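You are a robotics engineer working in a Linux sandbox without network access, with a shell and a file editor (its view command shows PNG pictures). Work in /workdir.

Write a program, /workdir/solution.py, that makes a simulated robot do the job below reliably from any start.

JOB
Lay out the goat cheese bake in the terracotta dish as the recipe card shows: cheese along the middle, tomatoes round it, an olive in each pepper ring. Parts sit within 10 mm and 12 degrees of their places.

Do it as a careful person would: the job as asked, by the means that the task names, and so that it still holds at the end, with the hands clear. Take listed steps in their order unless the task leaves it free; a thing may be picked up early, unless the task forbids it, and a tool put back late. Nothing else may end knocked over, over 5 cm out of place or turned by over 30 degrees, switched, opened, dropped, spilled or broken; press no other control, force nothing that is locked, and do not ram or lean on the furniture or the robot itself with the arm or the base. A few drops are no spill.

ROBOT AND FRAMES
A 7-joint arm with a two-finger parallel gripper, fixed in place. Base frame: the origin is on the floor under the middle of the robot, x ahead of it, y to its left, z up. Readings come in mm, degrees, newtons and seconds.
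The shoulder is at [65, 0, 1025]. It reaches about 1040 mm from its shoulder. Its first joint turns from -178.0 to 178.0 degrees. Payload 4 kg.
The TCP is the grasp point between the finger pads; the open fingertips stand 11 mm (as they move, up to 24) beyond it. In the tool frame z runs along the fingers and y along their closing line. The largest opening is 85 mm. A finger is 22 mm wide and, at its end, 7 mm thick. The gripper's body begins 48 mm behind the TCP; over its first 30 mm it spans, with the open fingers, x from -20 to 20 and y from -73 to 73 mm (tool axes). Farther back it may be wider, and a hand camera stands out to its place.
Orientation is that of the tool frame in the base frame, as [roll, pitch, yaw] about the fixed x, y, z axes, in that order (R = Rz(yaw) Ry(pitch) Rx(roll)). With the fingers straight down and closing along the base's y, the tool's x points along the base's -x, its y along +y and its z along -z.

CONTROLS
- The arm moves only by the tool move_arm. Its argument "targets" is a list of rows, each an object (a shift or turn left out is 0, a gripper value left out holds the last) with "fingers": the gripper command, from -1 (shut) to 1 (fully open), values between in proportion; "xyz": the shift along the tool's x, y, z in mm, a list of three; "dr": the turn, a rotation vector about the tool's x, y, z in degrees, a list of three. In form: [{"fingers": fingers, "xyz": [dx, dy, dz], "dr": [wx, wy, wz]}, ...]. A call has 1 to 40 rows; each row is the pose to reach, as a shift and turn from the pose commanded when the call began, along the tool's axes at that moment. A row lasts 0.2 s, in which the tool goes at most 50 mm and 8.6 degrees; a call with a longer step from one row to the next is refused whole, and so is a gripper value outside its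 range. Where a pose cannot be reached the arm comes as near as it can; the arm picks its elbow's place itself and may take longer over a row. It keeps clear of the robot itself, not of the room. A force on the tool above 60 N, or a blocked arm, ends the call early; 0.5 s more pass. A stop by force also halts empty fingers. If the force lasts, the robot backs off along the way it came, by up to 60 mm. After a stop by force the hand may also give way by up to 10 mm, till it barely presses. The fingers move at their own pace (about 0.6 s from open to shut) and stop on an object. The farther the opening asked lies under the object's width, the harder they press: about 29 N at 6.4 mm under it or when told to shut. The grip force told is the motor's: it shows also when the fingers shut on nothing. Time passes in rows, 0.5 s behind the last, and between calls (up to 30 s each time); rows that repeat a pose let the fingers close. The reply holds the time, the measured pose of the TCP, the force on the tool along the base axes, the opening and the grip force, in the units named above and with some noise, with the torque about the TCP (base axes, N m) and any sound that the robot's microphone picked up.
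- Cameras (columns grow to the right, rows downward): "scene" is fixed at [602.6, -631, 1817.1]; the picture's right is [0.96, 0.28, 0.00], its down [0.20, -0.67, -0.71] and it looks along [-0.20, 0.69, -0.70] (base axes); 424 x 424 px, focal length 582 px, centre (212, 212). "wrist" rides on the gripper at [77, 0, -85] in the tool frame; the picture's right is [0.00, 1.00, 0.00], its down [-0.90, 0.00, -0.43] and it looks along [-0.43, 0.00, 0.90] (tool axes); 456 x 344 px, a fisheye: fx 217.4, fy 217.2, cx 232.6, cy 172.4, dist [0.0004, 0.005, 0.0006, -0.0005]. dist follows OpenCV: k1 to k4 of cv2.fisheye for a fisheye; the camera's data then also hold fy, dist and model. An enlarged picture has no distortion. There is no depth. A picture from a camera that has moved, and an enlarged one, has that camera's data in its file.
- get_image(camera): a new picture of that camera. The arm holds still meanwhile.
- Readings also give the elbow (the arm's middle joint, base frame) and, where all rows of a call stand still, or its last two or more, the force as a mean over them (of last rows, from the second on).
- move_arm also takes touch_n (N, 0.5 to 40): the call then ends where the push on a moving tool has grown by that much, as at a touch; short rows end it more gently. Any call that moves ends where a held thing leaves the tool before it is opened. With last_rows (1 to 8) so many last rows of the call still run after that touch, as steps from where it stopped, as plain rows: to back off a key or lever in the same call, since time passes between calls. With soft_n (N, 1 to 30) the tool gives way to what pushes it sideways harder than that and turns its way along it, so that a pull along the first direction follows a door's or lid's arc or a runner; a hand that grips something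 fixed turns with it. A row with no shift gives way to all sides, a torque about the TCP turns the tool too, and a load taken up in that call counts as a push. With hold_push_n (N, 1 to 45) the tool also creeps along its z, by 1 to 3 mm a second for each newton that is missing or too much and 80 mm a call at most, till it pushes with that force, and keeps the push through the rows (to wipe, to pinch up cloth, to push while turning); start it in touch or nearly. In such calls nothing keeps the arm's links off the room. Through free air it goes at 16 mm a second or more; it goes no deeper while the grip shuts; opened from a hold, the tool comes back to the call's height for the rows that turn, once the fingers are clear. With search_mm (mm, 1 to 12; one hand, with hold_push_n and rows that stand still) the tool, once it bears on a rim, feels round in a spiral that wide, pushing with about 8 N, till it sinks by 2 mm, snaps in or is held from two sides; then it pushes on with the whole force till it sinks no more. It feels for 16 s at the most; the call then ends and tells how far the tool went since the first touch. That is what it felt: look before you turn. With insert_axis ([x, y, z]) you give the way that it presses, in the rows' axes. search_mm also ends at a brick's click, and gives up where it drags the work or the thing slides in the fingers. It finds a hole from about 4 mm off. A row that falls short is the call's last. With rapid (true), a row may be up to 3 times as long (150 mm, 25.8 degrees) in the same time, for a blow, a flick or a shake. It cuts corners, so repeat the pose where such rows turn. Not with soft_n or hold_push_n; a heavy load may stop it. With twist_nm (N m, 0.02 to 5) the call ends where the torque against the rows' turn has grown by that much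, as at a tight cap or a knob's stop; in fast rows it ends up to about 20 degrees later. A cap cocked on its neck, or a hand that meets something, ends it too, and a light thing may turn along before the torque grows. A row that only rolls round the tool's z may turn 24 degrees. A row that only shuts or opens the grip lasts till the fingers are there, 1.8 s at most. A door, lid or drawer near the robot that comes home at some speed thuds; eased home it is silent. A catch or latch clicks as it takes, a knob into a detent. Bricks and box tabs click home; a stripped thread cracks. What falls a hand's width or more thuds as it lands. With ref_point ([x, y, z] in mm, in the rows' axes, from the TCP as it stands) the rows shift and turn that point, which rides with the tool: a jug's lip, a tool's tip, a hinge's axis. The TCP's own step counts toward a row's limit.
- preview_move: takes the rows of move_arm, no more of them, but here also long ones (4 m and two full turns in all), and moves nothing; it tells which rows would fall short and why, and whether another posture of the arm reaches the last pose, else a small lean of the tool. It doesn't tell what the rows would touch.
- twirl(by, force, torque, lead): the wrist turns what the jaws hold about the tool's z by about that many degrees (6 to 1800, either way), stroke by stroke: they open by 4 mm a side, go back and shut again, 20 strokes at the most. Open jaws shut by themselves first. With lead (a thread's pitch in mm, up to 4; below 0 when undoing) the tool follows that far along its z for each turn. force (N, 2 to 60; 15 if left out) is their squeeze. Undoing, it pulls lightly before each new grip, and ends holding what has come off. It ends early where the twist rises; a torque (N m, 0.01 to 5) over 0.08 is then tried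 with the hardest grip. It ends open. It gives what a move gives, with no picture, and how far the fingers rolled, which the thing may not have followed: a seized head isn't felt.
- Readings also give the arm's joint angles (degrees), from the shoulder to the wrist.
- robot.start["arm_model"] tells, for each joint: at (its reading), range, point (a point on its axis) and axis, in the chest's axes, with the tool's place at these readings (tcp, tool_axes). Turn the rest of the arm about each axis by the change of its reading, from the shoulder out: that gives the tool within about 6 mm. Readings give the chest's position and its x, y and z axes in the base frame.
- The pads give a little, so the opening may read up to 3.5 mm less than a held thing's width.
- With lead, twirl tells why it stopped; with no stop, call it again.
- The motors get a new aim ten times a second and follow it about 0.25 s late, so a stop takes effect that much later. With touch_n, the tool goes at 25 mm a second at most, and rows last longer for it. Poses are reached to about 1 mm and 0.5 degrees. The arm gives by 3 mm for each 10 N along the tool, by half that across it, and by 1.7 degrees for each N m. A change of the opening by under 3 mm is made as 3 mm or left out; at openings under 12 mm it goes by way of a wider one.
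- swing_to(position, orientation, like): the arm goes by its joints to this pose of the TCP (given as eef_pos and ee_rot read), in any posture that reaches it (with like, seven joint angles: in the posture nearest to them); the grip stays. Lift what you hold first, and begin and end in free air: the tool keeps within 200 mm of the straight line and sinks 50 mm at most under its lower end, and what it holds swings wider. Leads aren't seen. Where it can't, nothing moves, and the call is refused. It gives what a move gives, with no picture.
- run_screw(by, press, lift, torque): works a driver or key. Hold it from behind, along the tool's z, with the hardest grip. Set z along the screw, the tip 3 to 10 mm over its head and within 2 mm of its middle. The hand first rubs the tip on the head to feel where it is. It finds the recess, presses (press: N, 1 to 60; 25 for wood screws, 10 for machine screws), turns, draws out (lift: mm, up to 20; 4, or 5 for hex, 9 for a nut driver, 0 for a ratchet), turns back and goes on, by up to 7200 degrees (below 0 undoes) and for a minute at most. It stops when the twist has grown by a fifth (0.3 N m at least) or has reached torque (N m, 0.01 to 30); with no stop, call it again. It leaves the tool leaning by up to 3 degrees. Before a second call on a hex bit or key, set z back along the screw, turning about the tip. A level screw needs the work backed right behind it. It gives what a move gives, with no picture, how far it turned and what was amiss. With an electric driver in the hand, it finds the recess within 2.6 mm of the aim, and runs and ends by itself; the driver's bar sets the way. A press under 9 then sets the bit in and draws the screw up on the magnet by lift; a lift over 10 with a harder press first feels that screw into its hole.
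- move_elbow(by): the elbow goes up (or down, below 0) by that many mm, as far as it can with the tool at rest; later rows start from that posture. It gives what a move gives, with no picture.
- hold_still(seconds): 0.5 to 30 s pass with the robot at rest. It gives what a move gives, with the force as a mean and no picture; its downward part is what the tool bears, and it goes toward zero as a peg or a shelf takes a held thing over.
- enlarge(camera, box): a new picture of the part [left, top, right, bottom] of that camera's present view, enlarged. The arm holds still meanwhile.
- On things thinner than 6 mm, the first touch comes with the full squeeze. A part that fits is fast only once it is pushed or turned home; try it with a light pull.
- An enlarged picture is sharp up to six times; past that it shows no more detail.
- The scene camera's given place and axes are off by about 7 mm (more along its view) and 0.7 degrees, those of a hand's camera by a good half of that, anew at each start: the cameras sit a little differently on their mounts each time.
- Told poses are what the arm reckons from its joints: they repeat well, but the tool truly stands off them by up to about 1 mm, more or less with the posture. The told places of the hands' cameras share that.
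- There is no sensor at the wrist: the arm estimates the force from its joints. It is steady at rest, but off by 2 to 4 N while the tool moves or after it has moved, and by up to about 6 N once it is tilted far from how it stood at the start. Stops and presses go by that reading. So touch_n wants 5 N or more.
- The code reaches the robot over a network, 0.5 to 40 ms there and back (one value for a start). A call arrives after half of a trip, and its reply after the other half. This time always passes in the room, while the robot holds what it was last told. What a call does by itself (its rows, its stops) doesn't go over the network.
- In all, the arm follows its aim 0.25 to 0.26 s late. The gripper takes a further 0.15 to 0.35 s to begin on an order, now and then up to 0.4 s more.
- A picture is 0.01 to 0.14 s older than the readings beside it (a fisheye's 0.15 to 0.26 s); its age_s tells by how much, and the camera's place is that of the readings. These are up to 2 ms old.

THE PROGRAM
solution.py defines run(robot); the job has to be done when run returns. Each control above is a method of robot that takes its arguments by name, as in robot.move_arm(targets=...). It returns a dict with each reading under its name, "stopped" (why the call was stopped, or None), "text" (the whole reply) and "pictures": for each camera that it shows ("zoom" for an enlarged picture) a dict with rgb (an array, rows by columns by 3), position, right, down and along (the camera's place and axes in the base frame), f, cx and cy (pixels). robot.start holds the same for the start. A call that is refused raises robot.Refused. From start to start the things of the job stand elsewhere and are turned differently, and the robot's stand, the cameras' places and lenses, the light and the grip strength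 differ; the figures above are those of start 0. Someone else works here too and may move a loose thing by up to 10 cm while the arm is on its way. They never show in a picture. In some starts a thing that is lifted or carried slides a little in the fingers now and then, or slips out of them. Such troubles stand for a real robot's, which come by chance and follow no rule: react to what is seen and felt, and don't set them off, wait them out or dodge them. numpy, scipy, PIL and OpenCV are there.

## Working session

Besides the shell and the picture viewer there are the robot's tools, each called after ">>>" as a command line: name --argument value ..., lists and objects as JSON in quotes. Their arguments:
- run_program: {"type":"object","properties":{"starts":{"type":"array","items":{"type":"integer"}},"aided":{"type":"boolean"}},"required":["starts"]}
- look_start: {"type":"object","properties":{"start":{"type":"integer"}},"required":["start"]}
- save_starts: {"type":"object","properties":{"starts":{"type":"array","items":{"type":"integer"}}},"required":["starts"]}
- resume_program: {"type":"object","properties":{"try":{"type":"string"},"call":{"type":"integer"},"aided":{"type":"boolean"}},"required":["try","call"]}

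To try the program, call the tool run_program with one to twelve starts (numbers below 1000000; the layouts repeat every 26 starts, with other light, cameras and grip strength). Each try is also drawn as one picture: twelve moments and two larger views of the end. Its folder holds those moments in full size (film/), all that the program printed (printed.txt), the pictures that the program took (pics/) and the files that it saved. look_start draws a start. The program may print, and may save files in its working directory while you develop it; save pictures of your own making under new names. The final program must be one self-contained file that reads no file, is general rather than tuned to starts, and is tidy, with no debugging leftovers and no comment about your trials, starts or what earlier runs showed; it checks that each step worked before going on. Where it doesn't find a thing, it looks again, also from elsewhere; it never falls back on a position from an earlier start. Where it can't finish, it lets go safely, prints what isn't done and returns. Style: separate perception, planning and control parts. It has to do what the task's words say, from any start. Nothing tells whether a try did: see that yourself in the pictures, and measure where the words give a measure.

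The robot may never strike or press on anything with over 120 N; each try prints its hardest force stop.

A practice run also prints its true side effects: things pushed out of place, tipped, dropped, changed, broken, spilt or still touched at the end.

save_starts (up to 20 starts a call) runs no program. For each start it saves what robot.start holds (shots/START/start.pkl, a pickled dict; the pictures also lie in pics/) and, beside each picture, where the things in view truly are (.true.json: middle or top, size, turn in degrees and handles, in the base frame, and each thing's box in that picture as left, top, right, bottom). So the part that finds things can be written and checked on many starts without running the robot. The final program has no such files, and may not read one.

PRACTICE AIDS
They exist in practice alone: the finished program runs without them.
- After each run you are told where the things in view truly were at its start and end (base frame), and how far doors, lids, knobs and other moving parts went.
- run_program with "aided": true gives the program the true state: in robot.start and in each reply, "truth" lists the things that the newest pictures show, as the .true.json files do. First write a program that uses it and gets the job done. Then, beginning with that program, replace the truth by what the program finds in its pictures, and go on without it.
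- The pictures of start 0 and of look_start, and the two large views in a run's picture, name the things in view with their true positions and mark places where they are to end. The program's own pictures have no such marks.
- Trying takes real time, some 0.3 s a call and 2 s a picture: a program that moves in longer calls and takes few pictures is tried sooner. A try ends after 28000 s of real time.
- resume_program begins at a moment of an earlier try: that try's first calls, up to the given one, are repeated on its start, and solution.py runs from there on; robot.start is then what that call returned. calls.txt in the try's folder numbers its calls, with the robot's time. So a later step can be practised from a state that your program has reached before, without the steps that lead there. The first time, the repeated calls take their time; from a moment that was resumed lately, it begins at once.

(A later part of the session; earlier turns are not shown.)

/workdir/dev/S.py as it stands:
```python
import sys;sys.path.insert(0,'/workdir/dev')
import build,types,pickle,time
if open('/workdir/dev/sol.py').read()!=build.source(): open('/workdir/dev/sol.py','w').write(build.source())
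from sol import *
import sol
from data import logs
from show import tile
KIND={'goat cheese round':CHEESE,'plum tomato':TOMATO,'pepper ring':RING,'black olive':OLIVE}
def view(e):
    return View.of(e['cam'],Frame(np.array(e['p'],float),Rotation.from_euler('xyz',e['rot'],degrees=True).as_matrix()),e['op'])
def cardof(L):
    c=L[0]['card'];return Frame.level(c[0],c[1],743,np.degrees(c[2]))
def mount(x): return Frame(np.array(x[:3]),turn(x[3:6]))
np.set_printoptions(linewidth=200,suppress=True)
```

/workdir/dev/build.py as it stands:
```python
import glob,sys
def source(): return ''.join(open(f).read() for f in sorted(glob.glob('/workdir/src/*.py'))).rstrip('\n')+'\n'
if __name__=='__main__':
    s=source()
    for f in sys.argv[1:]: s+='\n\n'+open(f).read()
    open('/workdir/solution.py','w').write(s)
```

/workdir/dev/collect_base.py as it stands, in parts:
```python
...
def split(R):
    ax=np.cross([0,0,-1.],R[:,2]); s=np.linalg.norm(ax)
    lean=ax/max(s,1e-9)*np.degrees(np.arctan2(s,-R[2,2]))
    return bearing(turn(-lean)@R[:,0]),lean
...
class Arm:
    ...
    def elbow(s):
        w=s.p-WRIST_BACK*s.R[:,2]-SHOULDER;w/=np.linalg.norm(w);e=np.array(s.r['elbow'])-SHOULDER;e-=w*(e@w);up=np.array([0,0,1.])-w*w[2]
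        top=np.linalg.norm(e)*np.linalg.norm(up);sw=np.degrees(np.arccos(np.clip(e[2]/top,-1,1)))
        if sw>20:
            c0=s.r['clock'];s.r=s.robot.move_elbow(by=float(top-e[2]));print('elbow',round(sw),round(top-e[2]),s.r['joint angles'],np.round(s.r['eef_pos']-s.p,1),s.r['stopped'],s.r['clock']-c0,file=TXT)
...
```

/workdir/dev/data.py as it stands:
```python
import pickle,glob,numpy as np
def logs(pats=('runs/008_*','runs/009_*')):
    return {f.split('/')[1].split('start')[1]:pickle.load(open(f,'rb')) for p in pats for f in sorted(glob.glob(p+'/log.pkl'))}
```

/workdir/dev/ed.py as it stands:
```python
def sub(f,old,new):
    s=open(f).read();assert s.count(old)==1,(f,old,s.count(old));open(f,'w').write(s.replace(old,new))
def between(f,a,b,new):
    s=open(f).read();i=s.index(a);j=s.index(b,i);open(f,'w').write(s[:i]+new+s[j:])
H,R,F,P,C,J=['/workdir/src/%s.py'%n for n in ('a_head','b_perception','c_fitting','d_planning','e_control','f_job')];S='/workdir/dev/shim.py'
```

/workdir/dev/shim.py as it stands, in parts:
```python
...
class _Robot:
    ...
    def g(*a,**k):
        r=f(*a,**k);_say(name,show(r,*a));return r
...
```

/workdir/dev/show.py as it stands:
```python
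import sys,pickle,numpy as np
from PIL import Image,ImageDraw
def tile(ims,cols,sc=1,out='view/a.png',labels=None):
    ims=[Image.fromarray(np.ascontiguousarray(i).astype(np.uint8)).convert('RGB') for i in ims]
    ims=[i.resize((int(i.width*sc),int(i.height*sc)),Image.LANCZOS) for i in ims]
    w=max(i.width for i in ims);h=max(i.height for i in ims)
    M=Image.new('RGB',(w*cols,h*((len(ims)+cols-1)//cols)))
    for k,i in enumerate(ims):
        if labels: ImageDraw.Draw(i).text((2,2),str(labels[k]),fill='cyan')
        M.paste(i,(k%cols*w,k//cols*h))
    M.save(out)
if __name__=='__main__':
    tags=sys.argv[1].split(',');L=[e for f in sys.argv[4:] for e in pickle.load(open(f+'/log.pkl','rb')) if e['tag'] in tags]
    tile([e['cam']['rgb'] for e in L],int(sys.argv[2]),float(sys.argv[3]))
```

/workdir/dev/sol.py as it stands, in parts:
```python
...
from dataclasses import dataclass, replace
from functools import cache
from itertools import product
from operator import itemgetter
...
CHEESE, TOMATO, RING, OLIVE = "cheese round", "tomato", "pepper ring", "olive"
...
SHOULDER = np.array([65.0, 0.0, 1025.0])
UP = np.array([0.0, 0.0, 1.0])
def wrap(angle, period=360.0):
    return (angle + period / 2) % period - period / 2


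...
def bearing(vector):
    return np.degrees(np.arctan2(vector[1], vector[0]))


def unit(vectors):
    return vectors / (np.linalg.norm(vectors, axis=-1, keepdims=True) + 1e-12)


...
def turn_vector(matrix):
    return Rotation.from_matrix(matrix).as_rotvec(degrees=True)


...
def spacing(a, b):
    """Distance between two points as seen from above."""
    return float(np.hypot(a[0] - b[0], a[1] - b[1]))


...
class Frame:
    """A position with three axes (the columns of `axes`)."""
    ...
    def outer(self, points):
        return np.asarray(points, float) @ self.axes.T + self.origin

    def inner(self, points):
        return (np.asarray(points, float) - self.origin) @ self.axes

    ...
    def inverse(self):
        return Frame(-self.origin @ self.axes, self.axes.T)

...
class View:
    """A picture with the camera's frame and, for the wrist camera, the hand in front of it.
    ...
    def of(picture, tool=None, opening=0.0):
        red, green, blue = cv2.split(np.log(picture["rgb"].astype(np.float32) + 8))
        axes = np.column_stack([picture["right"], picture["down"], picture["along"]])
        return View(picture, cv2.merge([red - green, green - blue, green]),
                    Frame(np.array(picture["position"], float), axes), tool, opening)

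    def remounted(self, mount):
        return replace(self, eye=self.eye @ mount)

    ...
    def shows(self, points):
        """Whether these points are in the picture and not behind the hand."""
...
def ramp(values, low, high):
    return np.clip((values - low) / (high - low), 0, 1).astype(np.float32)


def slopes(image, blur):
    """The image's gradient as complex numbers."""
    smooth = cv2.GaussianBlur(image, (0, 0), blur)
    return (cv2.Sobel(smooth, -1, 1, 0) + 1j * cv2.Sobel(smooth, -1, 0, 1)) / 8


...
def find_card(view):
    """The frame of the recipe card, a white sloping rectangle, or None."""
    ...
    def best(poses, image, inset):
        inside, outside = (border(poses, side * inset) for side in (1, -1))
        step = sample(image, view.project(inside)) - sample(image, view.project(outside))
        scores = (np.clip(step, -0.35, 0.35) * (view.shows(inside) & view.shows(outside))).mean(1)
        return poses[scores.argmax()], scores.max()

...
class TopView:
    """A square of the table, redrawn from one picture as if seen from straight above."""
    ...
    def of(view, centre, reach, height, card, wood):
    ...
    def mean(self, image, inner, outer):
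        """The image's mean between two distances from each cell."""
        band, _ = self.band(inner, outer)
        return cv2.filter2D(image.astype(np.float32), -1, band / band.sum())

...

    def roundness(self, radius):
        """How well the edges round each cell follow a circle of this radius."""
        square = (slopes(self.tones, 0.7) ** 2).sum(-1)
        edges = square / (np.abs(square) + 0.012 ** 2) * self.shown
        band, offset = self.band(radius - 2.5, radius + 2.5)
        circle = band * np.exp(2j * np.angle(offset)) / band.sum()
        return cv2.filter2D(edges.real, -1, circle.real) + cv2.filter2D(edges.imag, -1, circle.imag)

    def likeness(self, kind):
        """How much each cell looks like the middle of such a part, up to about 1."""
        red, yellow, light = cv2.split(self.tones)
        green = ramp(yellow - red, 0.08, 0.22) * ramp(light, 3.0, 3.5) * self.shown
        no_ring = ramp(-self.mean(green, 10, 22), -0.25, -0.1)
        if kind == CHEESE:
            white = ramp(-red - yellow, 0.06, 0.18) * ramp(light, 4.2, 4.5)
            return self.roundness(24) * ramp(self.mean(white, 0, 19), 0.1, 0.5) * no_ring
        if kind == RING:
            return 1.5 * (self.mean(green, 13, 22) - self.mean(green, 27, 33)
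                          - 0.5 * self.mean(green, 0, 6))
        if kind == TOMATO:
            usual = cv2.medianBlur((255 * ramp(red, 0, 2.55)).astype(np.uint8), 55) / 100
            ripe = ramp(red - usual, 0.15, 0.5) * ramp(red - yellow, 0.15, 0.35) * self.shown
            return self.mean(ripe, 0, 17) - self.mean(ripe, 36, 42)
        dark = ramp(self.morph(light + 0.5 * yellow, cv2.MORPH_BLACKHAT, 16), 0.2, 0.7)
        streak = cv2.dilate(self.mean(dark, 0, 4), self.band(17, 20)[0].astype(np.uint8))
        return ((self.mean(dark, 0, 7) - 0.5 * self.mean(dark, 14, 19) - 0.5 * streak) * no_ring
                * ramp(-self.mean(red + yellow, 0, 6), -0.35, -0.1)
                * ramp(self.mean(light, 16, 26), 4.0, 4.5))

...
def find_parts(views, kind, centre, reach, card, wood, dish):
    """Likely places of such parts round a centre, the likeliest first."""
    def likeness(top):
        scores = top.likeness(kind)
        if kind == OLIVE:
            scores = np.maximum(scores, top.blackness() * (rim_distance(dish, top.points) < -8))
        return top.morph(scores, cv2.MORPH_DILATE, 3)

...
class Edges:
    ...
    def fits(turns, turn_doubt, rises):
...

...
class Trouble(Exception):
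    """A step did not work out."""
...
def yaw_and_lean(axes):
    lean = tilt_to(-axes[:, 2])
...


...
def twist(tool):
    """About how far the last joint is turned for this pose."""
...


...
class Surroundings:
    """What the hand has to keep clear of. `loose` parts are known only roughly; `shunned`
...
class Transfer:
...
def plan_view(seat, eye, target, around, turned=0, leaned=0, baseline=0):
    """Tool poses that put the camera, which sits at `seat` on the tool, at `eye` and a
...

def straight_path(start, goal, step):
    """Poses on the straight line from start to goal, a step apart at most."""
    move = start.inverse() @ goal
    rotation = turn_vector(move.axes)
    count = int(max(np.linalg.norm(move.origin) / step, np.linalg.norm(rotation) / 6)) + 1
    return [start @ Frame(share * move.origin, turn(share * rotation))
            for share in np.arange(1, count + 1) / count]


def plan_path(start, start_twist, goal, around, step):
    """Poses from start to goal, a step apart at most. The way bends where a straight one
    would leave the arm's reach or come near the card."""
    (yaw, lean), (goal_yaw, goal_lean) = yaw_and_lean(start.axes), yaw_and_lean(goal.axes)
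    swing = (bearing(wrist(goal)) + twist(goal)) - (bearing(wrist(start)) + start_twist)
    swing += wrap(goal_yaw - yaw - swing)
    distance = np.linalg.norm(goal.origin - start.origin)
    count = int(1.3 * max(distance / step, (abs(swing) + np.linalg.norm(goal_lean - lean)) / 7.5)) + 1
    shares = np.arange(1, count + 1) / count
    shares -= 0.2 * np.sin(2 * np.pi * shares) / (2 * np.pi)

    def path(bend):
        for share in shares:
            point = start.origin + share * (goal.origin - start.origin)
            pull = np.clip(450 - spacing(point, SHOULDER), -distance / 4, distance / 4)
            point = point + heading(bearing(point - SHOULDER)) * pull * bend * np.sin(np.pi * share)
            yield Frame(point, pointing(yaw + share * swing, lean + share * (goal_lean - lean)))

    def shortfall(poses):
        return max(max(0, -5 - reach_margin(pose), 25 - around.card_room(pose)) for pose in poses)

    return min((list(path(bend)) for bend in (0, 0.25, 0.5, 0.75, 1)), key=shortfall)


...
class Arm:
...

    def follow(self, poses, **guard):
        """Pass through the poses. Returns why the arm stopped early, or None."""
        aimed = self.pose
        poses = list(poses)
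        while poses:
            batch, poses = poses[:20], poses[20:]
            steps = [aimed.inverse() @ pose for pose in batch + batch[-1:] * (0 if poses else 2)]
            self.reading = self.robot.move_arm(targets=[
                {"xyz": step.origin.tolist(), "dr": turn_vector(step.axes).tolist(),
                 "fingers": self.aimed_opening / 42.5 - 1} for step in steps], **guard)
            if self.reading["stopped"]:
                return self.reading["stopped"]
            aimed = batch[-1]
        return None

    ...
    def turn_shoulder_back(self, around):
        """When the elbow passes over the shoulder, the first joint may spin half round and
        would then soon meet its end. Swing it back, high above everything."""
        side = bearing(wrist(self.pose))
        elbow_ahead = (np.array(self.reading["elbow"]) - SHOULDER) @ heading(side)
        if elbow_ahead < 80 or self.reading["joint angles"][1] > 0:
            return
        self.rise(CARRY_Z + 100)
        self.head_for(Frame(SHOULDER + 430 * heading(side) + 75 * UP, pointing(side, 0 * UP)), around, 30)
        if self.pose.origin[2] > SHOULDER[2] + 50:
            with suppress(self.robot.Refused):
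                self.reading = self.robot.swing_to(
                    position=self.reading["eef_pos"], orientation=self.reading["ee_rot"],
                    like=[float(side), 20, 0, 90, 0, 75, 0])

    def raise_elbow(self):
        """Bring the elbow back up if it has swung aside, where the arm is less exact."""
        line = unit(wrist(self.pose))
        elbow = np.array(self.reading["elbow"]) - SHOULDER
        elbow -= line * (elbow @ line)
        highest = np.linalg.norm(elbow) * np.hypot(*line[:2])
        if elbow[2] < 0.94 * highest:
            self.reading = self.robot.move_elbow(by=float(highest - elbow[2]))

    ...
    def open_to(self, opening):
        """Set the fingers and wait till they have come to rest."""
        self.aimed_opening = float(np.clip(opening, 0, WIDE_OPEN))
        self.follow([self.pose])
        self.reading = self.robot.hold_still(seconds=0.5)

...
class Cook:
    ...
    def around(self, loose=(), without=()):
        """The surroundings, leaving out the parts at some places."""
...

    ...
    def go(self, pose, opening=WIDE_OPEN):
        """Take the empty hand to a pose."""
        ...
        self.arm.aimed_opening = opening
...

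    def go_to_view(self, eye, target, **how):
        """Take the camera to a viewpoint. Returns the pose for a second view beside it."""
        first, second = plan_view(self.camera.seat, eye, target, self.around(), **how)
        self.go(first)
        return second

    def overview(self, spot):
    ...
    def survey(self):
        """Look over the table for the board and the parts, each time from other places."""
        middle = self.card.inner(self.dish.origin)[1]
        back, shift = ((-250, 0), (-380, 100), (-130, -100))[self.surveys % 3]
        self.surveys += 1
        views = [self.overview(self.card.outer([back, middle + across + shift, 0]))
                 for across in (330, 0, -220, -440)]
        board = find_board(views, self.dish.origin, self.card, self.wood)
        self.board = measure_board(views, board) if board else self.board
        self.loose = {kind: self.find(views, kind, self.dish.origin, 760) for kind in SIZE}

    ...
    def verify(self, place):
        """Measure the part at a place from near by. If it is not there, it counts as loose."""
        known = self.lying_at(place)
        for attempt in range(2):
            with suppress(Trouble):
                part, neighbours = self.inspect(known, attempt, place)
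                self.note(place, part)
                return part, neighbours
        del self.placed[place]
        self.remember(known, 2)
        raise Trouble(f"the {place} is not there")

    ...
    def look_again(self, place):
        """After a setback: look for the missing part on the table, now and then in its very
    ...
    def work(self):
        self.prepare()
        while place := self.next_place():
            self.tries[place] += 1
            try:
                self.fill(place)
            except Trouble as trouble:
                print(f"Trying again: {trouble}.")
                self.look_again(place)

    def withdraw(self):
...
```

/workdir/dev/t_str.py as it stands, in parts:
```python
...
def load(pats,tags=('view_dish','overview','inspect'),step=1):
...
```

```bash
cd /workdir; cat > dev/t_ref.py <<'E'
import sys;sys.path.insert(0,'/workdir/dev')
from S import *
for s,p,j7 in ((44,[498.1,-91.1,853.2],15),(8,[385.1,22.1,852.6],145)):
    L=pickle.load(open('runs/046_start%d/log.pkl'%s,'rb'));Fi=pickle.load(open('runs/046_start%d/fits.pkl'%s,'rb'));card=Frame(*Fi['card'])
    e=L[25];start=Frame(np.array(p),Rotation.from_euler('xyz',e['rot'],degrees=True).as_matrix())
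    v=view(L[0]);seat=v.tool.inverse()@v.eye;ar=Surroundings(card)
    d=[t for t in L[1]['truth'] if 'dish' in t['name']][0];mid=card.inner(d['centre'])[1]
    spot=card.outer([-380,mid+430,0])*[1,1,0]+740*UP
    goal,_=plan_view(seat,spot+450*UP,spot,ar,leaned=20)
    P=[start]+plan_path(start,j7+wrap(twist(start)-j7),goal,ar,40)
    print(goal.origin.round(),yaw_and_lean(goal.axes),yaw_and_lean(start.axes))
    print([('%.0f/%.1f'%(np.linalg.norm(b.origin-a.origin),np.linalg.norm(turn_vector(a.axes.T@b.axes)))) for a,b in zip(P,P[1:])])
    print([('%.1f'%np.linalg.norm(turn_vector(start.axes.T@b.axes)-turn_vector(start.axes.T@a.axes))) for a,b in zip(P,P[1:])])
E
python3 dev/t_ref.py
```

```text
[ -75.  444. 1086.] (np.float64(107.53275916314453), array([17.16380757,  5.42251877, -0.        ])) (np.float64(30.15144259953902), array([ 25.95697397, -44.82725306,   0.        ]))
['22/2.6', '20/2.6', '19/2.7', '19/2.8', '21/2.9', '24/3.0', '28/3.1', '34/3.3', '41/3.4', '49/3.6', '56/3.7', '62/3.7', '66/3.8', '66/3.8', '64/3.8', '59/3.7', '52/3.7', '44/3.6', '37/3.4', '31/3.3', '26/3.1', '22/3.0', '20/2.9', '19/2.7', '20/2.6', '21/2.6', '24/2.5']
['2.6', '2.6', '2.7', '2.8', '2.9', '3.0', '3.1', '3.3', '3.4', '3.6', '3.7', '3.7', '3.8', '3.8', '3.8', '3.8', '3.7', '3.6', '3.4', '3.3', '3.2', '3.0', '2.9', '2.8', '2.7', '2.6', '2.6']
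[ -73.  563. 1086.] (np.float64(103.75853201495522), array([17.48351997,  4.28094961, -0.        ])) (np.float64(74.94855740046098), array([ 50.04139469, -13.38304642,   0.        ]))
['21/1.4', '23/1.5', '27/1.5', '31/1.6', '36/1.6', '41/1.7', '45/1.8', '50/1.9', '54/2.0', '54/2.0', '52/2.1', '48/2.1', '44/2.1', '39/2.1', '34/2.1', '29/2.0', '25/2.0', '22/1.9', '21/1.8', '21/1.7', '22/1.6', '24/1.6', '27/1.5', '30/1.4', '34/1.4']
['1.4', '1.5', '1.5', '1.6', '1.6', '1.7', '1.8', '1.9', '2.0', '2.0', '2.1', '2.1', '2.1', '2.1', '2.1', '2.0', '2.0', '1.9', '1.8', '1.7', '1.6', '1.6', '1.5', '1.4', '1.4']
```

```bash
cd /workdir; cat > dev/t_slab.py <<'E'
import sys;sys.path.insert(0,'/workdir/dev')
from S import *
import glob
def oval(top,a,b):
    square=(slopes(top.tones,0.7)**2).sum(-1);edges=square/(np.abs(square)+0.012**2)*top.shown
    _,off=top.band(0,a+4);best=[]
    for ang in np.radians(range(0,180,15)):
        l=off*np.exp(-1j*ang);
        if b<=10:
            d=np.maximum(np.abs(l.real)-a,np.abs(l.imag)-b);n=np.where(np.abs(l.real)-a>np.abs(l.imag)-b,1,1j)
        else:
            s=np.hypot(l.real/a,l.imag/b)+1e-9;g=l.real/a**2+1j*l.imag/b**2+1e-9;d=(s-1)*s/np.abs(g);n=g/np.abs(g)
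        band=np.abs(d)<=2.5;k=band*(n*np.exp(1j*ang))**2/band.sum()
        best.append(cv2.filter2D(edges.real,-1,k.real)+cv2.filter2D(edges.imag,-1,k.imag))
    return np.max(best,0)
rows=[];fal=[]
for f in ['046_start3','046_start13','045_start44']:
    f='runs/'+f;L=pickle.load(open(f+'/log.pkl','rb'));Fi=pickle.load(open(f+'/fits.pkl','rb'));card=Frame(*Fi['card']);wood=Fi['wood']
    for i,e in enumerate(L[:130]):
        if e['box'] or e['tag'] not in('overview','inspect'): continue
        v=view(e).remounted(mount(e['mount']))
        for t in e['truth']:
            if 'cheese' not in t['name'] or not 60<t['tilt']<120: continue
            c=np.array(t['centre'],float);steep=unit(v.eye.origin-c)[2]
            if steep<0.8 or not v.shows(c): continue
            top=TopView.of(v,c,200,764,card,wood);red,yellow,light=cv2.split(top.tones)
            white=ramp(-red-yellow,0.06,0.18)*ramp(light,4.2,4.5)
            D=np.linalg.norm(top.points[...,:2]-c[:2],axis=-1);near=D<16
            other=np.all([np.linalg.norm(top.points[...,:2]-np.array(q['centre'][:2]),axis=-1)>40 for q in e['truth'] if 'cheese' in q['name'] or 'ring' in q['name']],0)&(top.mean(top.shown,0,16)>.9)
            w=ramp(top.mean(white,0,12),0.1,0.5)
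            M=[top.likeness(CHEESE),oval(top,24,10)*w,oval(top,25,16)*w]
            print(f[5:],i,'%.2f'%steep,' '.join('%.2f/%.2f'%(m[near].max(),m[other].max()) for m in M),'w %.2f'%w[near].max())
E
python3 dev/t_slab.py
```

```text
046_start3 22 0.92 0.49/0.36 0.85/0.49 0.59/0.51 w 1.00
046_start3 27 0.91 0.44/0.38 0.46/0.52 0.57/0.62 w 1.00
046_start3 28 1.00 0.51/0.47 0.73/0.46 0.68/0.64 w 1.00
046_start3 29 0.87 0.31/0.43 0.35/0.43 0.36/0.62 w 1.00
046_start3 29 0.95 0.57/0.42 0.76/0.46 0.78/0.53 w 1.00
046_start3 29 0.81 0.82/0.32 0.63/0.42 0.62/0.38 w 1.00
046_start3 31 0.84 0.59/0.30 0.46/0.44 0.61/0.40 w 1.00
046_start3 32 0.96 0.52/0.34 0.84/0.48 0.64/0.41 w 1.00
046_start3 33 0.88 0.42/0.31 0.64/0.50 0.53/0.45 w 1.00
046_start3 33 0.97 0.53/0.31 0.73/0.43 0.78/0.45 w 1.00
046_start3 35 0.92 0.34/0.41 0.77/0.46 0.70/0.53 w 1.00
046_start3 36 0.90 0.68/0.57 0.60/0.49 0.67/0.56 w 1.00
046_start3 36 0.85 0.69/0.52 0.58/0.46 0.73/0.52 w 1.00
046_start3 36 0.84 0.48/0.32 0.73/0.47 0.82/0.37 w 1.00
046_start3 37 0.97 0.39/0.44 0.73/0.51 0.67/0.62 w 1.00
046_start3 37 0.94 0.79/0.32 0.62/0.48 0.79/0.39 w 1.00
046_start3 39 0.91 0.48/0.37 0.42/0.51 0.55/0.60 w 1.00
046_start3 40 1.00 0.49/0.48 0.76/0.47 0.63/0.66 w 1.00
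046_start3 41 0.87 0.27/0.44 0.37/0.44 0.33/0.62 w 1.00
046_start3 41 0.95 0.56/0.44 0.75/0.46 0.81/0.56 w 1.00
046_start3 41 0.81 0.80/0.32 0.60/0.43 0.61/0.37 w 1.00
046_start3 45 1.00 0.58/0.30 0.84/0.44 0.65/0.39 w 1.00
046_start3 46 1.00 0.56/0.33 0.84/0.49 0.64/0.51 w 1.00
046_start3 62 0.84 0.48/0.30 0.43/0.40 0.50/0.36 w 1.00
046_start3 64 0.88 0.40/0.33 0.70/0.45 0.52/0.42 w 1.00
046_start3 68 0.94 0.59/0.40 0.70/0.49 0.70/0.70 w 1.00
046_start3 68 0.88 0.63/0.43 0.67/0.50 0.77/0.58 w 1.00
046_start3 69 1.00 0.62/0.42 0.79/0.49 0.69/0.70 w 1.00
046_start3 86 0.85 0.62/0.49 0.61/0.43 0.76/0.54 w 1.00
046_start3 87 0.97 0.37/0.46 0.73/0.46 0.67/0.61 w 1.00
046_start3 91 0.88 0.61/0.39 0.66/0.47 0.74/0.59 w 1.00
046_start3 98 0.95 0.58/0.39 0.78/0.49 0.81/0.55 w 1.00
046_start3 102 1.00 0.48/0.45 0.71/0.53 0.71/0.63 w 1.00
046_start3 103 1.00 0.49/0.33 0.73/0.47 0.69/0.47 w 1.00
046_start13 18 0.95 0.58/0.32 0.73/0.38 0.74/0.38 w 1.00
046_start13 23 0.90 0.48/0.35 0.71/0.42 0.69/0.44 w 1.00
046_start13 28 0.89 0.67/0.41 0.64/0.46 0.66/0.65 w 1.00
046_start13 29 1.00 0.52/0.42 0.77/0.59 0.73/0.57 w 1.00
046_start13 30 0.88 0.40/0.41 0.33/0.47 0.64/0.61 w 1.00
046_start13 30 0.85 0.50/0.32 0.74/0.41 0.73/0.37 w 1.00
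046_start13 32 0.85 0.50/0.33 0.71/0.47 0.74/0.50 w 1.00
046_start13 33 0.90 0.81/0.34 0.61/0.39 0.67/0.39 w 1.00
046_start13 34 0.99 0.44/0.39 0.61/0.37 0.55/0.41 w 1.00
046_start13 36 0.92 0.43/0.38 0.76/0.44 0.73/0.58 w 1.00
046_start13 37 0.92 0.70/0.33 0.67/0.47 0.76/0.58 w 1.00
046_start13 37 0.81 0.58/0.34 0.70/0.49 0.69/0.37 w 1.00
046_start13 38 0.98 0.65/0.34 0.70/0.38 0.75/0.39 w 1.00
046_start13 51 0.85 0.51/0.36 0.70/0.51 0.76/0.52 w 1.00
046_start13 52 0.90 0.80/0.31 0.60/0.39 0.72/0.40 w 1.00
046_start13 53 0.99 0.49/0.38 0.64/0.38 0.54/0.38 w 1.00
046_start13 57 1.00 0.62/0.33 0.62/0.42 0.66/0.40 w 1.00
046_start13 58 1.00 0.69/0.43 0.70/0.45 0.70/0.48 w 1.00
046_start13 83 0.92 0.39/0.33 0.75/0.46 0.67/0.58 w 1.00
046_start13 84 0.92 0.65/0.41 0.68/0.45 0.76/0.60 w 1.00
046_start13 89 1.00 0.49/0.38 0.77/0.44 0.69/0.59 w 1.00
046_start13 90 1.00 0.61/0.34 0.82/0.43 0.69/0.58 w 1.00
045_start44 25 0.94 0.57/0.32 0.70/0.43 0.75/0.45 w 1.00
045_start44 26 1.00 0.42/0.35 0.81/0.46 0.69/0.54 w 1.00
045_start44 30 0.93 0.62/0.33 0.75/0.42 0.83/0.45 w 1.00
045_start44 44 0.90 0.46/0.39 0.70/0.43 0.65/0.51 w 1.00
045_start44 45 0.94 0.46/0.30 0.70/0.41 0.69/0.43 w 1.00
045_start44 54 0.86 0.69/0.34 0.62/0.44 0.77/0.45 w 1.00
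045_start44 55 1.00 0.52/0.33 0.77/0.49 0.61/0.45 w 1.00
045_start44 59 1.00 0.48/0.36 0.81/0.45 0.66/0.44 w 1.00
045_start44 60 1.00 0.53/0.41 0.81/0.44 0.64/0.52 w 1.00
045_start44 67 0.93 0.62/0.31 0.75/0.42 0.83/0.46 w 1.00
045_start44 73 0.90 0.46/0.37 0.69/0.48 0.63/0.50 w 1.00
045_start44 74 0.94 0.39/0.32 0.70/0.40 0.69/0.45 w 1.00
045_start44 83 0.86 0.67/0.33 0.65/0.44 0.75/0.43 w 1.00
045_start44 84 1.00 0.49/0.37 0.76/0.48 0.62/0.47 w 1.00
045_start44 88 1.00 0.48/0.39 0.76/0.49 0.69/0.42 w 1.00
045_start44 89 1.00 0.62/0.37 0.78/0.46 0.69/0.54 w 1.00
045_start44 97 1.00 0.30/0.33 0.79/0.52 0.78/0.48 w 1.00
045_start44 108 1.00 0.35/0.40 0.78/0.53 0.82/0.46 w 1.00
045_start44 119 1.00 0.36/0.33 0.79/0.50 0.79/0.50 w 1.00
```

```bash
cd /workdir/dev; python3 - <<'E'
from ed import *
between(R,"    def roundness(self, radius):","    def likeness(self, kind):",'''    @cached_property
    def edges(self):
        """The direction across any edge at each cell, as a complex number squared."""
        square = (slopes(self.tones, 0.7) ** 2).sum(-1)
        return square / (np.abs(square) + 0.012 ** 2) * self.shown

    def follows(self, band, across):
        """How well the edges round each cell follow a band with these directions across it."""
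        wanted = band * np.exp(2j * np.angle(across)) / band.sum()
        return (cv2.filter2D(self.edges.real, -1, wanted.real)
                + cv2.filter2D(self.edges.imag, -1, wanted.imag))

    def roundness(self, radius):
        return self.follows(*self.band(radius - 2.5, radius + 2.5))

    def squareness(self, length, width):
        """How well the edges round each cell follow such a rectangle, turned any way."""
        scores, offset = [], self.band(0, length / 2 + 4)[1]
        for along in np.exp(1j * np.radians(range(0, 180, 15))):
            local = offset / along
            past_end, past_side = np.abs(local.real) - length / 2, np.abs(local.imag) - width / 2
            scores.append(self.follows(np.abs(np.maximum(past_end, past_side)) <= 2.5,
                                       along * np.where(past_end > past_side, 1, 1j)))
        return np.max(scores, 0)

''')
sub(R,"""            return self.roundness(24) * ramp(self.mean(white, 0, 19), 0.1, 0.5) * no_ring
""","""            flat_or_on_edge = np.maximum(self.roundness(24), 0.8 * self.squareness(48, 20))
            return flat_or_on_edge * ramp(self.mean(white, 0, 19), 0.1, 0.5) * no_ring
""")
sub(H,"from functools import cache\nfrom itertools import product","from functools import cache, cached_property\nfrom itertools import pairwise, product")
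# rows never too long
sub(P,'''def straight_path(start, goal, step):
    """Poses on the straight line from start to goal, a step apart at most."""''','''def straight_path(start, goal, step, turn_step=6.0):
    """Poses on the straight line from start to goal, a step apart at most."""''')
sub(P,"np.linalg.norm(rotation) / 6)) + 1","np.linalg.norm(rotation) / turn_step)) + 1")
sub(P,'''    return min((list(path(bend)) for bend in (0, 0.25, 0.5, 0.75, 1)), key=shortfall)
''','''    poses = min((list(path(bend)) for bend in (0, 0.25, 0.5, 0.75, 1)), key=shortfall)
    return [pose for leg in pairwise([start, *poses]) for pose in straight_path(*leg, 1.15 * step, 8)]
''')
sub(J,'''        first, second = plan_view(self.camera.seat, eye, target, self.around(), **how)
        self.go(first)
''','''        first, second = plan_view(self.camera.seat, eye, target, self.around(), **how)
        with suppress(Trouble):  # a view is of use even if the arm stops short
            self.go(first)
''')
sub(J,"((-250, 0), (-380, 100), (-130, -100))","((-250, 0), (-380, -100), (-130, 100))")
sub(J,'''                self.look_again(place)
''','''                with suppress(Trouble):
                    self.look_again(place)
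''')
E
python3 --version; cat > t_views.py <<'E'
import sys;sys.path.insert(0,'/workdir/dev')
from S import *
import json
bad=0
for s in range(26):
    st=pickle.load(open('shots/%d/start.pkl'%s,'rb'));T=json.load(open('shots/%d/pics/000_scene.true.json'%s))
    T=T if isinstance(T,list) else [v for v in T.values() if isinstance(v,list) and v and isinstance(v[0],dict)][0]
    card=find_card(View.of(st['pictures']['scene']));t=T[0];ar=Surroundings(card)
    tool=Frame(np.array(st['eef_pos']),Rotation.from_euler('xyz',st['ee_rot'],degrees=True).as_matrix());seat=tool.inverse()@View.of(st['pictures']['wrist']).eye
    out=[]
    for dm in (-100,0,100):
      mid=card.inner(t['centre'])[1]+dm;bs=[]
      for back,shift in ((-250,0),(-380,-100),(-130,100)):
        for across in (330,0,-220,-440):
            spot=card.outer([back,mid+across+shift,0])*[1,1,0]+740*UP
            try: g,_=plan_view(seat,spot+450*UP,spot,ar,leaned=20);bs.append(bearing(g.origin-SHOULDER))
            except Trouble: out.append(('NOVIEW',dm,back,across))
      out.append('%.0f..%.0f'%(min(bs),max(bs)))
    print(s,'card yaw %.0f'%card.yaw,*out,flush=True)
E
cd ..; python3 dev/S.py; python3 dev/t_views.py
```

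```text
Python 3.13.15
0 card yaw 44 -11..84 -4..92 5..99
1 card yaw 37 -8..88 1..94 14..98
2 card yaw 43 -9..83 -3..91 6..97
3 card yaw 45 -16..79 -12..87 -5..96
4 card yaw 52 -14..82 -11..89 -6..99
5 card yaw 41 -19..77 -14..86 -7..93
6 card yaw 44 -13..74 -8..81 -2..88
7 card yaw 50 -6..83 -1..89 6..97
8 card yaw 43 -17..82 -12..92 -4..99
9 card yaw 44 -21..74 -17..81 -12..90
10 card yaw 46 -5..79 0..84 8..91
11 card yaw 44 -15..78 -10..85 -4..93
12 card yaw -1 -66..40 -62..50 -55..57
13 card yaw 51 -14..87 -9..96 -3..105
14 card yaw 4 -66..44 -62..56 -57..64
15 card yaw 41 -19..74 -15..81 -8..90
16 card yaw 41 -18..80 -12..89 -5..96
17 card yaw 53 -5..85 0..91 7..99
18 card yaw 49 -19..84 -15..93 -10..103
19 card yaw 53 -11..80 -7..87 -2..94
20 card yaw 46 -8..78 -3..84 4..91
21 card yaw 38 -16..88 -9..94 2..100
22 card yaw 42 -22..73 -18..80 -13..90
23 card yaw 45 -15..80 -10..88 -3..96
24 card yaw 47 -11..75 -6..81 -0..87
25 card yaw 39 -22..77 -17..86 -10..94
```

```bash
cd /workdir/dev; python3 - <<'E'
from ed import *
sub(C,'''    def follow(self, poses, **guard):''','''    def command(self, control, **arguments):
        try:
            self.reading = control(**arguments)
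        except self.robot.Refused as refusal:
            raise Trouble(f"the robot refused: {refusal}") from refusal

    def follow(self, poses, **guard):''')
sub(C,"self.reading = self.robot.move_arm(targets=[","self.command(self.robot.move_arm, targets=[")
sub(C,'''            with suppress(self.robot.Refused):
                self.reading = self.robot.swing_to(
                    position=self.reading["eef_pos"], orientation=self.reading["ee_rot"],
                    like=[float(side), 20, 0, 90, 0, 75, 0])''','''            with suppress(Trouble):
                self.command(self.robot.swing_to, position=self.reading["eef_pos"],
                             orientation=self.reading["ee_rot"], like=[float(side), 20, 0, 90, 0, 75, 0])''')
sub(C,"self.reading = self.robot.move_elbow(by=float(highest - elbow[2]))","self.command(self.robot.move_elbow, by=float(highest - elbow[2]))")
sub(C,"self.reading = self.robot.hold_still(seconds=0.5)","self.command(self.robot.hold_still, seconds=0.5)")
E
cat > t_surv.py <<'E'
import sys;sys.path.insert(0,'/workdir/dev')
from S import *
import glob
for f in sorted(sum([glob.glob('/workdir/runs/'+p) for p in sys.argv[1:]],[])):
    L=pickle.load(open(f+'/log.pkl','rb'));Fi=pickle.load(open(f+'/fits.pkl','rb'));card=Frame(*Fi['card']);wood=Fi['wood'];SN=pickle.load(open(f+'/snap.pkl','rb'));dish=Frame(*SN[min(SN)]['dish'])
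    I=[i for i,e in enumerate(L) if 'survey' in e['who']]
    for k in range(0,min(len(I),20),4):
        E=[L[i] for i in I[k:k+4]];V=[view(e).remounted(mount(e['mount'])) for e in E];t0=time.time()
        T={tuple(t['centre']):t['tilt'] for e in E for t in e['truth'] if 'cheese' in t['name']}
        P=find_parts(V,CHEESE,dish.origin,760,card,wood,dish);out=[]
        for c,tilt in T.items():
            m=[p for p in P if spacing(p.centre,c)<22];out.append(('E' if 50<tilt<130 else '')+('%.2f/%.0f'%(m[0].score,spacing(m[0].centre,c)) if m else 'MISS'))
        print(f[14:],k,*out,'false',[('%.2f'%p.score) for p in P if all(spacing(p.centre,c)>=22 for c in T)],'%.1fs'%(time.time()-t0),flush=True)
E
cd ..; python3 dev/S.py; python3 dev/t_surv.py '046_start3' '046_start13' '045_*'
```

```text
045_start35 0 0.82/2 0.79/5 0.90/3 false [] 5.4s
045_start39 0 0.62/2 0.91/3 0.85/5 false ['0.46'] 5.2s
045_start39 4 0.93/3 MISS MISS false [] 4.9s
045_start40 0 0.90/1 0.92/1 0.76/3 false [] 3.9s
045_start41 0 0.89/3 0.53/0 0.90/3 false ['0.46', '0.43'] 4.2s
045_start41 4 0.93/3 0.50/0 0.93/3 false [] 4.0s
045_start42 0 0.84/4 0.87/2 0.83/2 false ['0.49', '0.45'] 4.5s
045_start42 4 0.91/4 0.91/3 0.92/5 false [] 4.5s
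045_start43 0 0.79/1 0.66/3 0.87/2 false ['0.45'] 5.5s
045_start44 0 0.88/3 0.87/2 0.78/6 false [] 3.9s
045_start44 4 0.91/3 E0.55/6 0.79/6 false [] 3.9s
045_start44 8 0.83/2 E0.49/2 0.91/2 false [] 5.1s
045_start44 12 0.87/3 E0.57/2 0.91/2 false [] 5.1s
045_start44 16 0.89/3 E0.55/4 0.93/4 false [] 4.2s
045_start45 0 0.65/3 0.70/3 0.88/1 false ['0.47', '0.42'] 3.8s
045_start46 0 0.86/4 0.63/2 0.87/2 false [] 3.9s
045_start46 4 0.86/2 0.68/4 0.88/1 false [] 3.8s
045_start47 0 0.85/4 0.66/1 0.58/1 false [] 5.1s
045_start47 4 0.92/1 0.92/3 0.51/3 false [] 5.2s
045_start48 0 0.56/2 0.87/2 0.50/1 false ['0.43'] 5.7s
045_start48 4 0.58/5 0.92/3 0.60/2 false [] 5.3s
045_start48 8 0.57/1 0.87/2 0.90/2 false [] 5.4s
045_start48 12 0.92/1 0.91/3 0.91/2 false [] 4.1s
045_start48 16 0.92/2 0.93/3 0.93/3 false [] 5.0s
045_start49 0 0.76/1 0.54/2 0.90/1 false [] 5.4s
045_start49 4 0.93/4 0.56/3 0.93/3 false [] 5.2s
046_start13 0 0.67/1 0.92/2 0.86/3 false [] 3.9s
046_start13 4 0.67/2 E0.57/1 E0.49/10 false [] 5.3s
046_start13 8 0.61/4 E0.46/10 E0.52/2 false [] 5.1s
046_start13 12 0.70/1 E0.55/3 E0.53/9 false [] 5.1s
046_start13 16 0.91/2 E0.48/10 E0.53/2 false [] 5.4s
046_start3 0 0.86/3 0.72/4 0.89/2 false ['0.44'] 5.4s
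046_start3 4 E0.51/3 E0.54/4 E0.64/6 false [] 5.4s
046_start3 8 E0.48/4 E0.44/1 E0.57/2 false ['0.50'] 5.3s
046_start3 12 E0.57/3 E0.55/3 E0.63/3 false ['0.48'] 5.5s
046_start3 16 E0.54/3 E0.54/4 E0.63/5 false [] 5.5s
```

```bash
cd /workdir; python3 dev/build.py; awk 'length>100{print FILENAME": "FNR": "length}' src/*.py | wc -l;  awk 'length>100{print FILENAME":"FNR": "$0}' src/*.py; python3 -m pyflakes solution.py 2>&1 | head; python3 - <<'E'
import ast,re,collections
s=open('/workdir/solution.py').read();t=ast.parse(s)
names=set()
for n in ast.walk(t):
    if isinstance(n,(ast.FunctionDef,ast.ClassDef)): names.add(n.name)
    if isinstance(n,ast.Assign):
        for x in ast.walk(n):
            if isinstance(x,ast.Name) and isinstance(x.ctx,ast.Store) and x.id.isupper(): names.add(x.id)
print([n for n in names if len(re.findall(r'\b%s\b'%n,s))<2])
print(sorted(((n.end_lineno-n.lineno+1,n.name) for n in ast.walk(t) if isinstance(n,ast.FunctionDef)),reverse=True)[:8])
E
```

```text
27
src/b_perception.py:221:         contours, _ = cv2.findContours(solid.astype(np.uint8), cv2.RETR_EXTERNAL, cv2.CHAIN_APPROX_NONE)
src/b_perception.py:231:         weight = ramp(top.mean(top.shown, 0, 16), 0.7, 1) * unit(view.eye.origin - top.points)[..., 2] ** 6
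src/c_fitting.py:29:     return np.column_stack([x, y, flatness * girth * np.sin(round_about) + np.dot(warp, [x, y, x * y])])
src/c_fitting.py:125:         merit = peak * within * clarity * strength ** 0.3 * np.exp(-(offsets / (reach * scale + 1)) ** 2)
src/c_fitting.py:161:             change = np.column_stack([misses(values + step) - now for step in np.diag(doubt) / 100]) * 100
src/c_fitting.py:289:     return support > min(0.38, 0.76 * shown.mean()) and np.abs(rim_distance(dish, rim[shown])).mean() < 4
src/c_fitting.py:297:     values, support = settle(DISH, views, lambda *_: rim_shape, [*dish.origin[:2], dish.yaw] + [0] * 6,
src/d_planning.py:89:     fingers = [(x, side * (opening / 2 + share * finger_thickness(behind)), fingertip(opening) - behind)
src/d_planning.py:130:                 gap = np.linalg.norm(local, axis=1) * (1 - 1 / np.linalg.norm(local / half, 2.3, axis=1))
src/d_planning.py:175: ROLLS = {TOMATO: {0: 0, -10: 1, 10: 1, -20: 8, 20: 8}, OLIVE: {0: 0, -10: 5, 10: 5, -20: 10, 20: 10}}
src/d_planning.py:194:     for angle, tips, aside, roll, pitch in product(angles, heights, sides, rolls, range(-32, 33, 8)):
src/d_planning.py:204:         found.append(Grip(Frame(axes @ [aside, 0, beyond_middle - fingertip(width)], axes), width, cost))
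src/d_planning.py:212:             for axes in (FINGERS_DOWN @ turn([0, pitch, 0]) for pitch in (70, -70, 90, -90, 50, -50))]
src/d_planning.py:266:     return plan_transfer(part, [(stop, 0) for stop in resting_frames(part, spots)], around, skew=True)
src/d_planning.py:314:     count = int(1.3 * max(distance / step, (abs(swing) + np.linalg.norm(goal_lean - lean)) / 7.5)) + 1
src/d_planning.py:329:     return [pose for leg in pairwise([start, *poses]) for pose in straight_path(*leg, 1.15 * step, 8)]
src/e_control.py:91:         self.head_for(Frame(SHOULDER + 430 * heading(side) + 75 * UP, pointing(side, 0 * UP)), around, 30)
src/e_control.py:95:                              orientation=self.reading["ee_rot"], like=[float(side), 20, 0, 90, 0, 75, 0])
src/e_control.py:142:         return View.of(reply["pictures"][name], self.arm.pose, self.arm.opening).remounted(self.mount)
src/f_job.py:35:         return Surroundings(self.card, self.dish, self.board, placed, tuple(loose), tuple(self.shunned))
src/f_job.py:85:             picture = picture if self.card else self.robot.get_image(camera="scene")["pictures"]["scene"]
src/f_job.py:94:         for back, across in ((-250, 0), (-280, 150), (-280, -150), (-380, 0), (-250, 350), (-250, -350)):
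src/f_job.py:112:             for turned, height, ahead, aside in ((-100, 300, 40, 70), (-40, 380, 60, -80), (0, 240, 10, 0),
src/f_job.py:287:             return [(frame.shifted(outward * shift) @ Frame.level(0, 0, 0, yaw), shift / 3 + yaw / 6)
src/f_job.py:294:         spots = [other.underside for other in self.vacated if (other.kind == TOMATO) == (part.kind == TOMATO)]
src/f_job.py:364:             self.note(place, Part(part.kind, Frame.level(*part.centre[:2], home[2], part.frame.yaw)))
src/f_job.py:438:         strays = [kind for kind in SIZE if kind != place.kind and any(map(self.is_stray, self.loose[kind]))]
python3.13: No module named pyflakes
['__matmul__', '__str__']
[(31, 'measure_part'), (31, 'find_card'), (28, 'settle'), (23, 'room'), (23, 'plan_path'), (23, 'outline'), (23, 'near'), (21, 'locate')]
```

```bash
cd /workdir; wc -l src/*.py; awk 'length>100 {print FILENAME": "FNR": "$0}' src/*.py
```

```text
  173 src/a_head.py
  293 src/b_perception.py
  318 src/c_fitting.py
  331 src/d_planning.py
  157 src/e_control.py
  507 src/f_job.py
 1779 total
src/b_perception.py: 221:         contours, _ = cv2.findContours(solid.astype(np.uint8), cv2.RETR_EXTERNAL, cv2.CHAIN_APPROX_NONE)
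src/b_perception.py: 231:         weight = ramp(top.mean(top.shown, 0, 16), 0.7, 1) * unit(view.eye.origin - top.points)[..., 2] ** 6
src/c_fitting.py: 29:     return np.column_stack([x, y, flatness * girth * np.sin(round_about) + np.dot(warp, [x, y, x * y])])
src/c_fitting.py: 125:         merit = peak * within * clarity * strength ** 0.3 * np.exp(-(offsets / (reach * scale + 1)) ** 2)
src/c_fitting.py: 161:             change = np.column_stack([misses(values + step) - now for step in np.diag(doubt) / 100]) * 100
src/c_fitting.py: 289:     return support > min(0.38, 0.76 * shown.mean()) and np.abs(rim_distance(dish, rim[shown])).mean() < 4
src/c_fitting.py: 297:     values, support = settle(DISH, views, lambda *_: rim_shape, [*dish.origin[:2], dish.yaw] + [0] * 6,
src/d_planning.py: 89:     fingers = [(x, side * (opening / 2 + share * finger_thickness(behind)), fingertip(opening) - behind)
src/d_planning.py: 130:                 gap = np.linalg.norm(local, axis=1) * (1 - 1 / np.linalg.norm(local / half, 2.3, axis=1))
src/d_planning.py: 175: ROLLS = {TOMATO: {0: 0, -10: 1, 10: 1, -20: 8, 20: 8}, OLIVE: {0: 0, -10: 5, 10: 5, -20: 10, 20: 10}}
src/d_planning.py: 194:     for angle, tips, aside, roll, pitch in product(angles, heights, sides, rolls, range(-32, 33, 8)):
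src/d_planning.py: 204:         found.append(Grip(Frame(axes @ [aside, 0, beyond_middle - fingertip(width)], axes), width, cost))
src/d_planning.py: 212:             for axes in (FINGERS_DOWN @ turn([0, pitch, 0]) for pitch in (70, -70, 90, -90, 50, -50))]
src/d_planning.py: 266:     return plan_transfer(part, [(stop, 0) for stop in resting_frames(part, spots)], around, skew=True)
src/d_planning.py: 314:     count = int(1.3 * max(distance / step, (abs(swing) + np.linalg.norm(goal_lean - lean)) / 7.5)) + 1
src/d_planning.py: 329:     return [pose for leg in pairwise([start, *poses]) for pose in straight_path(*leg, 1.15 * step, 8)]
src/e_control.py: 91:         self.head_for(Frame(SHOULDER + 430 * heading(side) + 75 * UP, pointing(side, 0 * UP)), around, 30)
src/e_control.py: 95:                              orientation=self.reading["ee_rot"], like=[float(side), 20, 0, 90, 0, 75, 0])
src/e_control.py: 142:         return View.of(reply["pictures"][name], self.arm.pose, self.arm.opening).remounted(self.mount)
src/f_job.py: 35:         return Surroundings(self.card, self.dish, self.board, placed, tuple(loose), tuple(self.shunned))
src/f_job.py: 85:             picture = picture if self.card else self.robot.get_image(camera="scene")["pictures"]["scene"]
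src/f_job.py: 94:         for back, across in ((-250, 0), (-280, 150), (-280, -150), (-380, 0), (-250, 350), (-250, -350)):
src/f_job.py: 112:             for turned, height, ahead, aside in ((-100, 300, 40, 70), (-40, 380, 60, -80), (0, 240, 10, 0),
src/f_job.py: 287:             return [(frame.shifted(outward * shift) @ Frame.level(0, 0, 0, yaw), shift / 3 + yaw / 6)
src/f_job.py: 294:         spots = [other.underside for other in self.vacated if (other.kind == TOMATO) == (part.kind == TOMATO)]
src/f_job.py: 364:             self.note(place, Part(part.kind, Frame.level(*part.centre[:2], home[2], part.frame.yaw)))
src/f_job.py: 438:         strays = [kind for kind in SIZE if kind != place.kind and any(map(self.is_stray, self.loose[kind]))]
```

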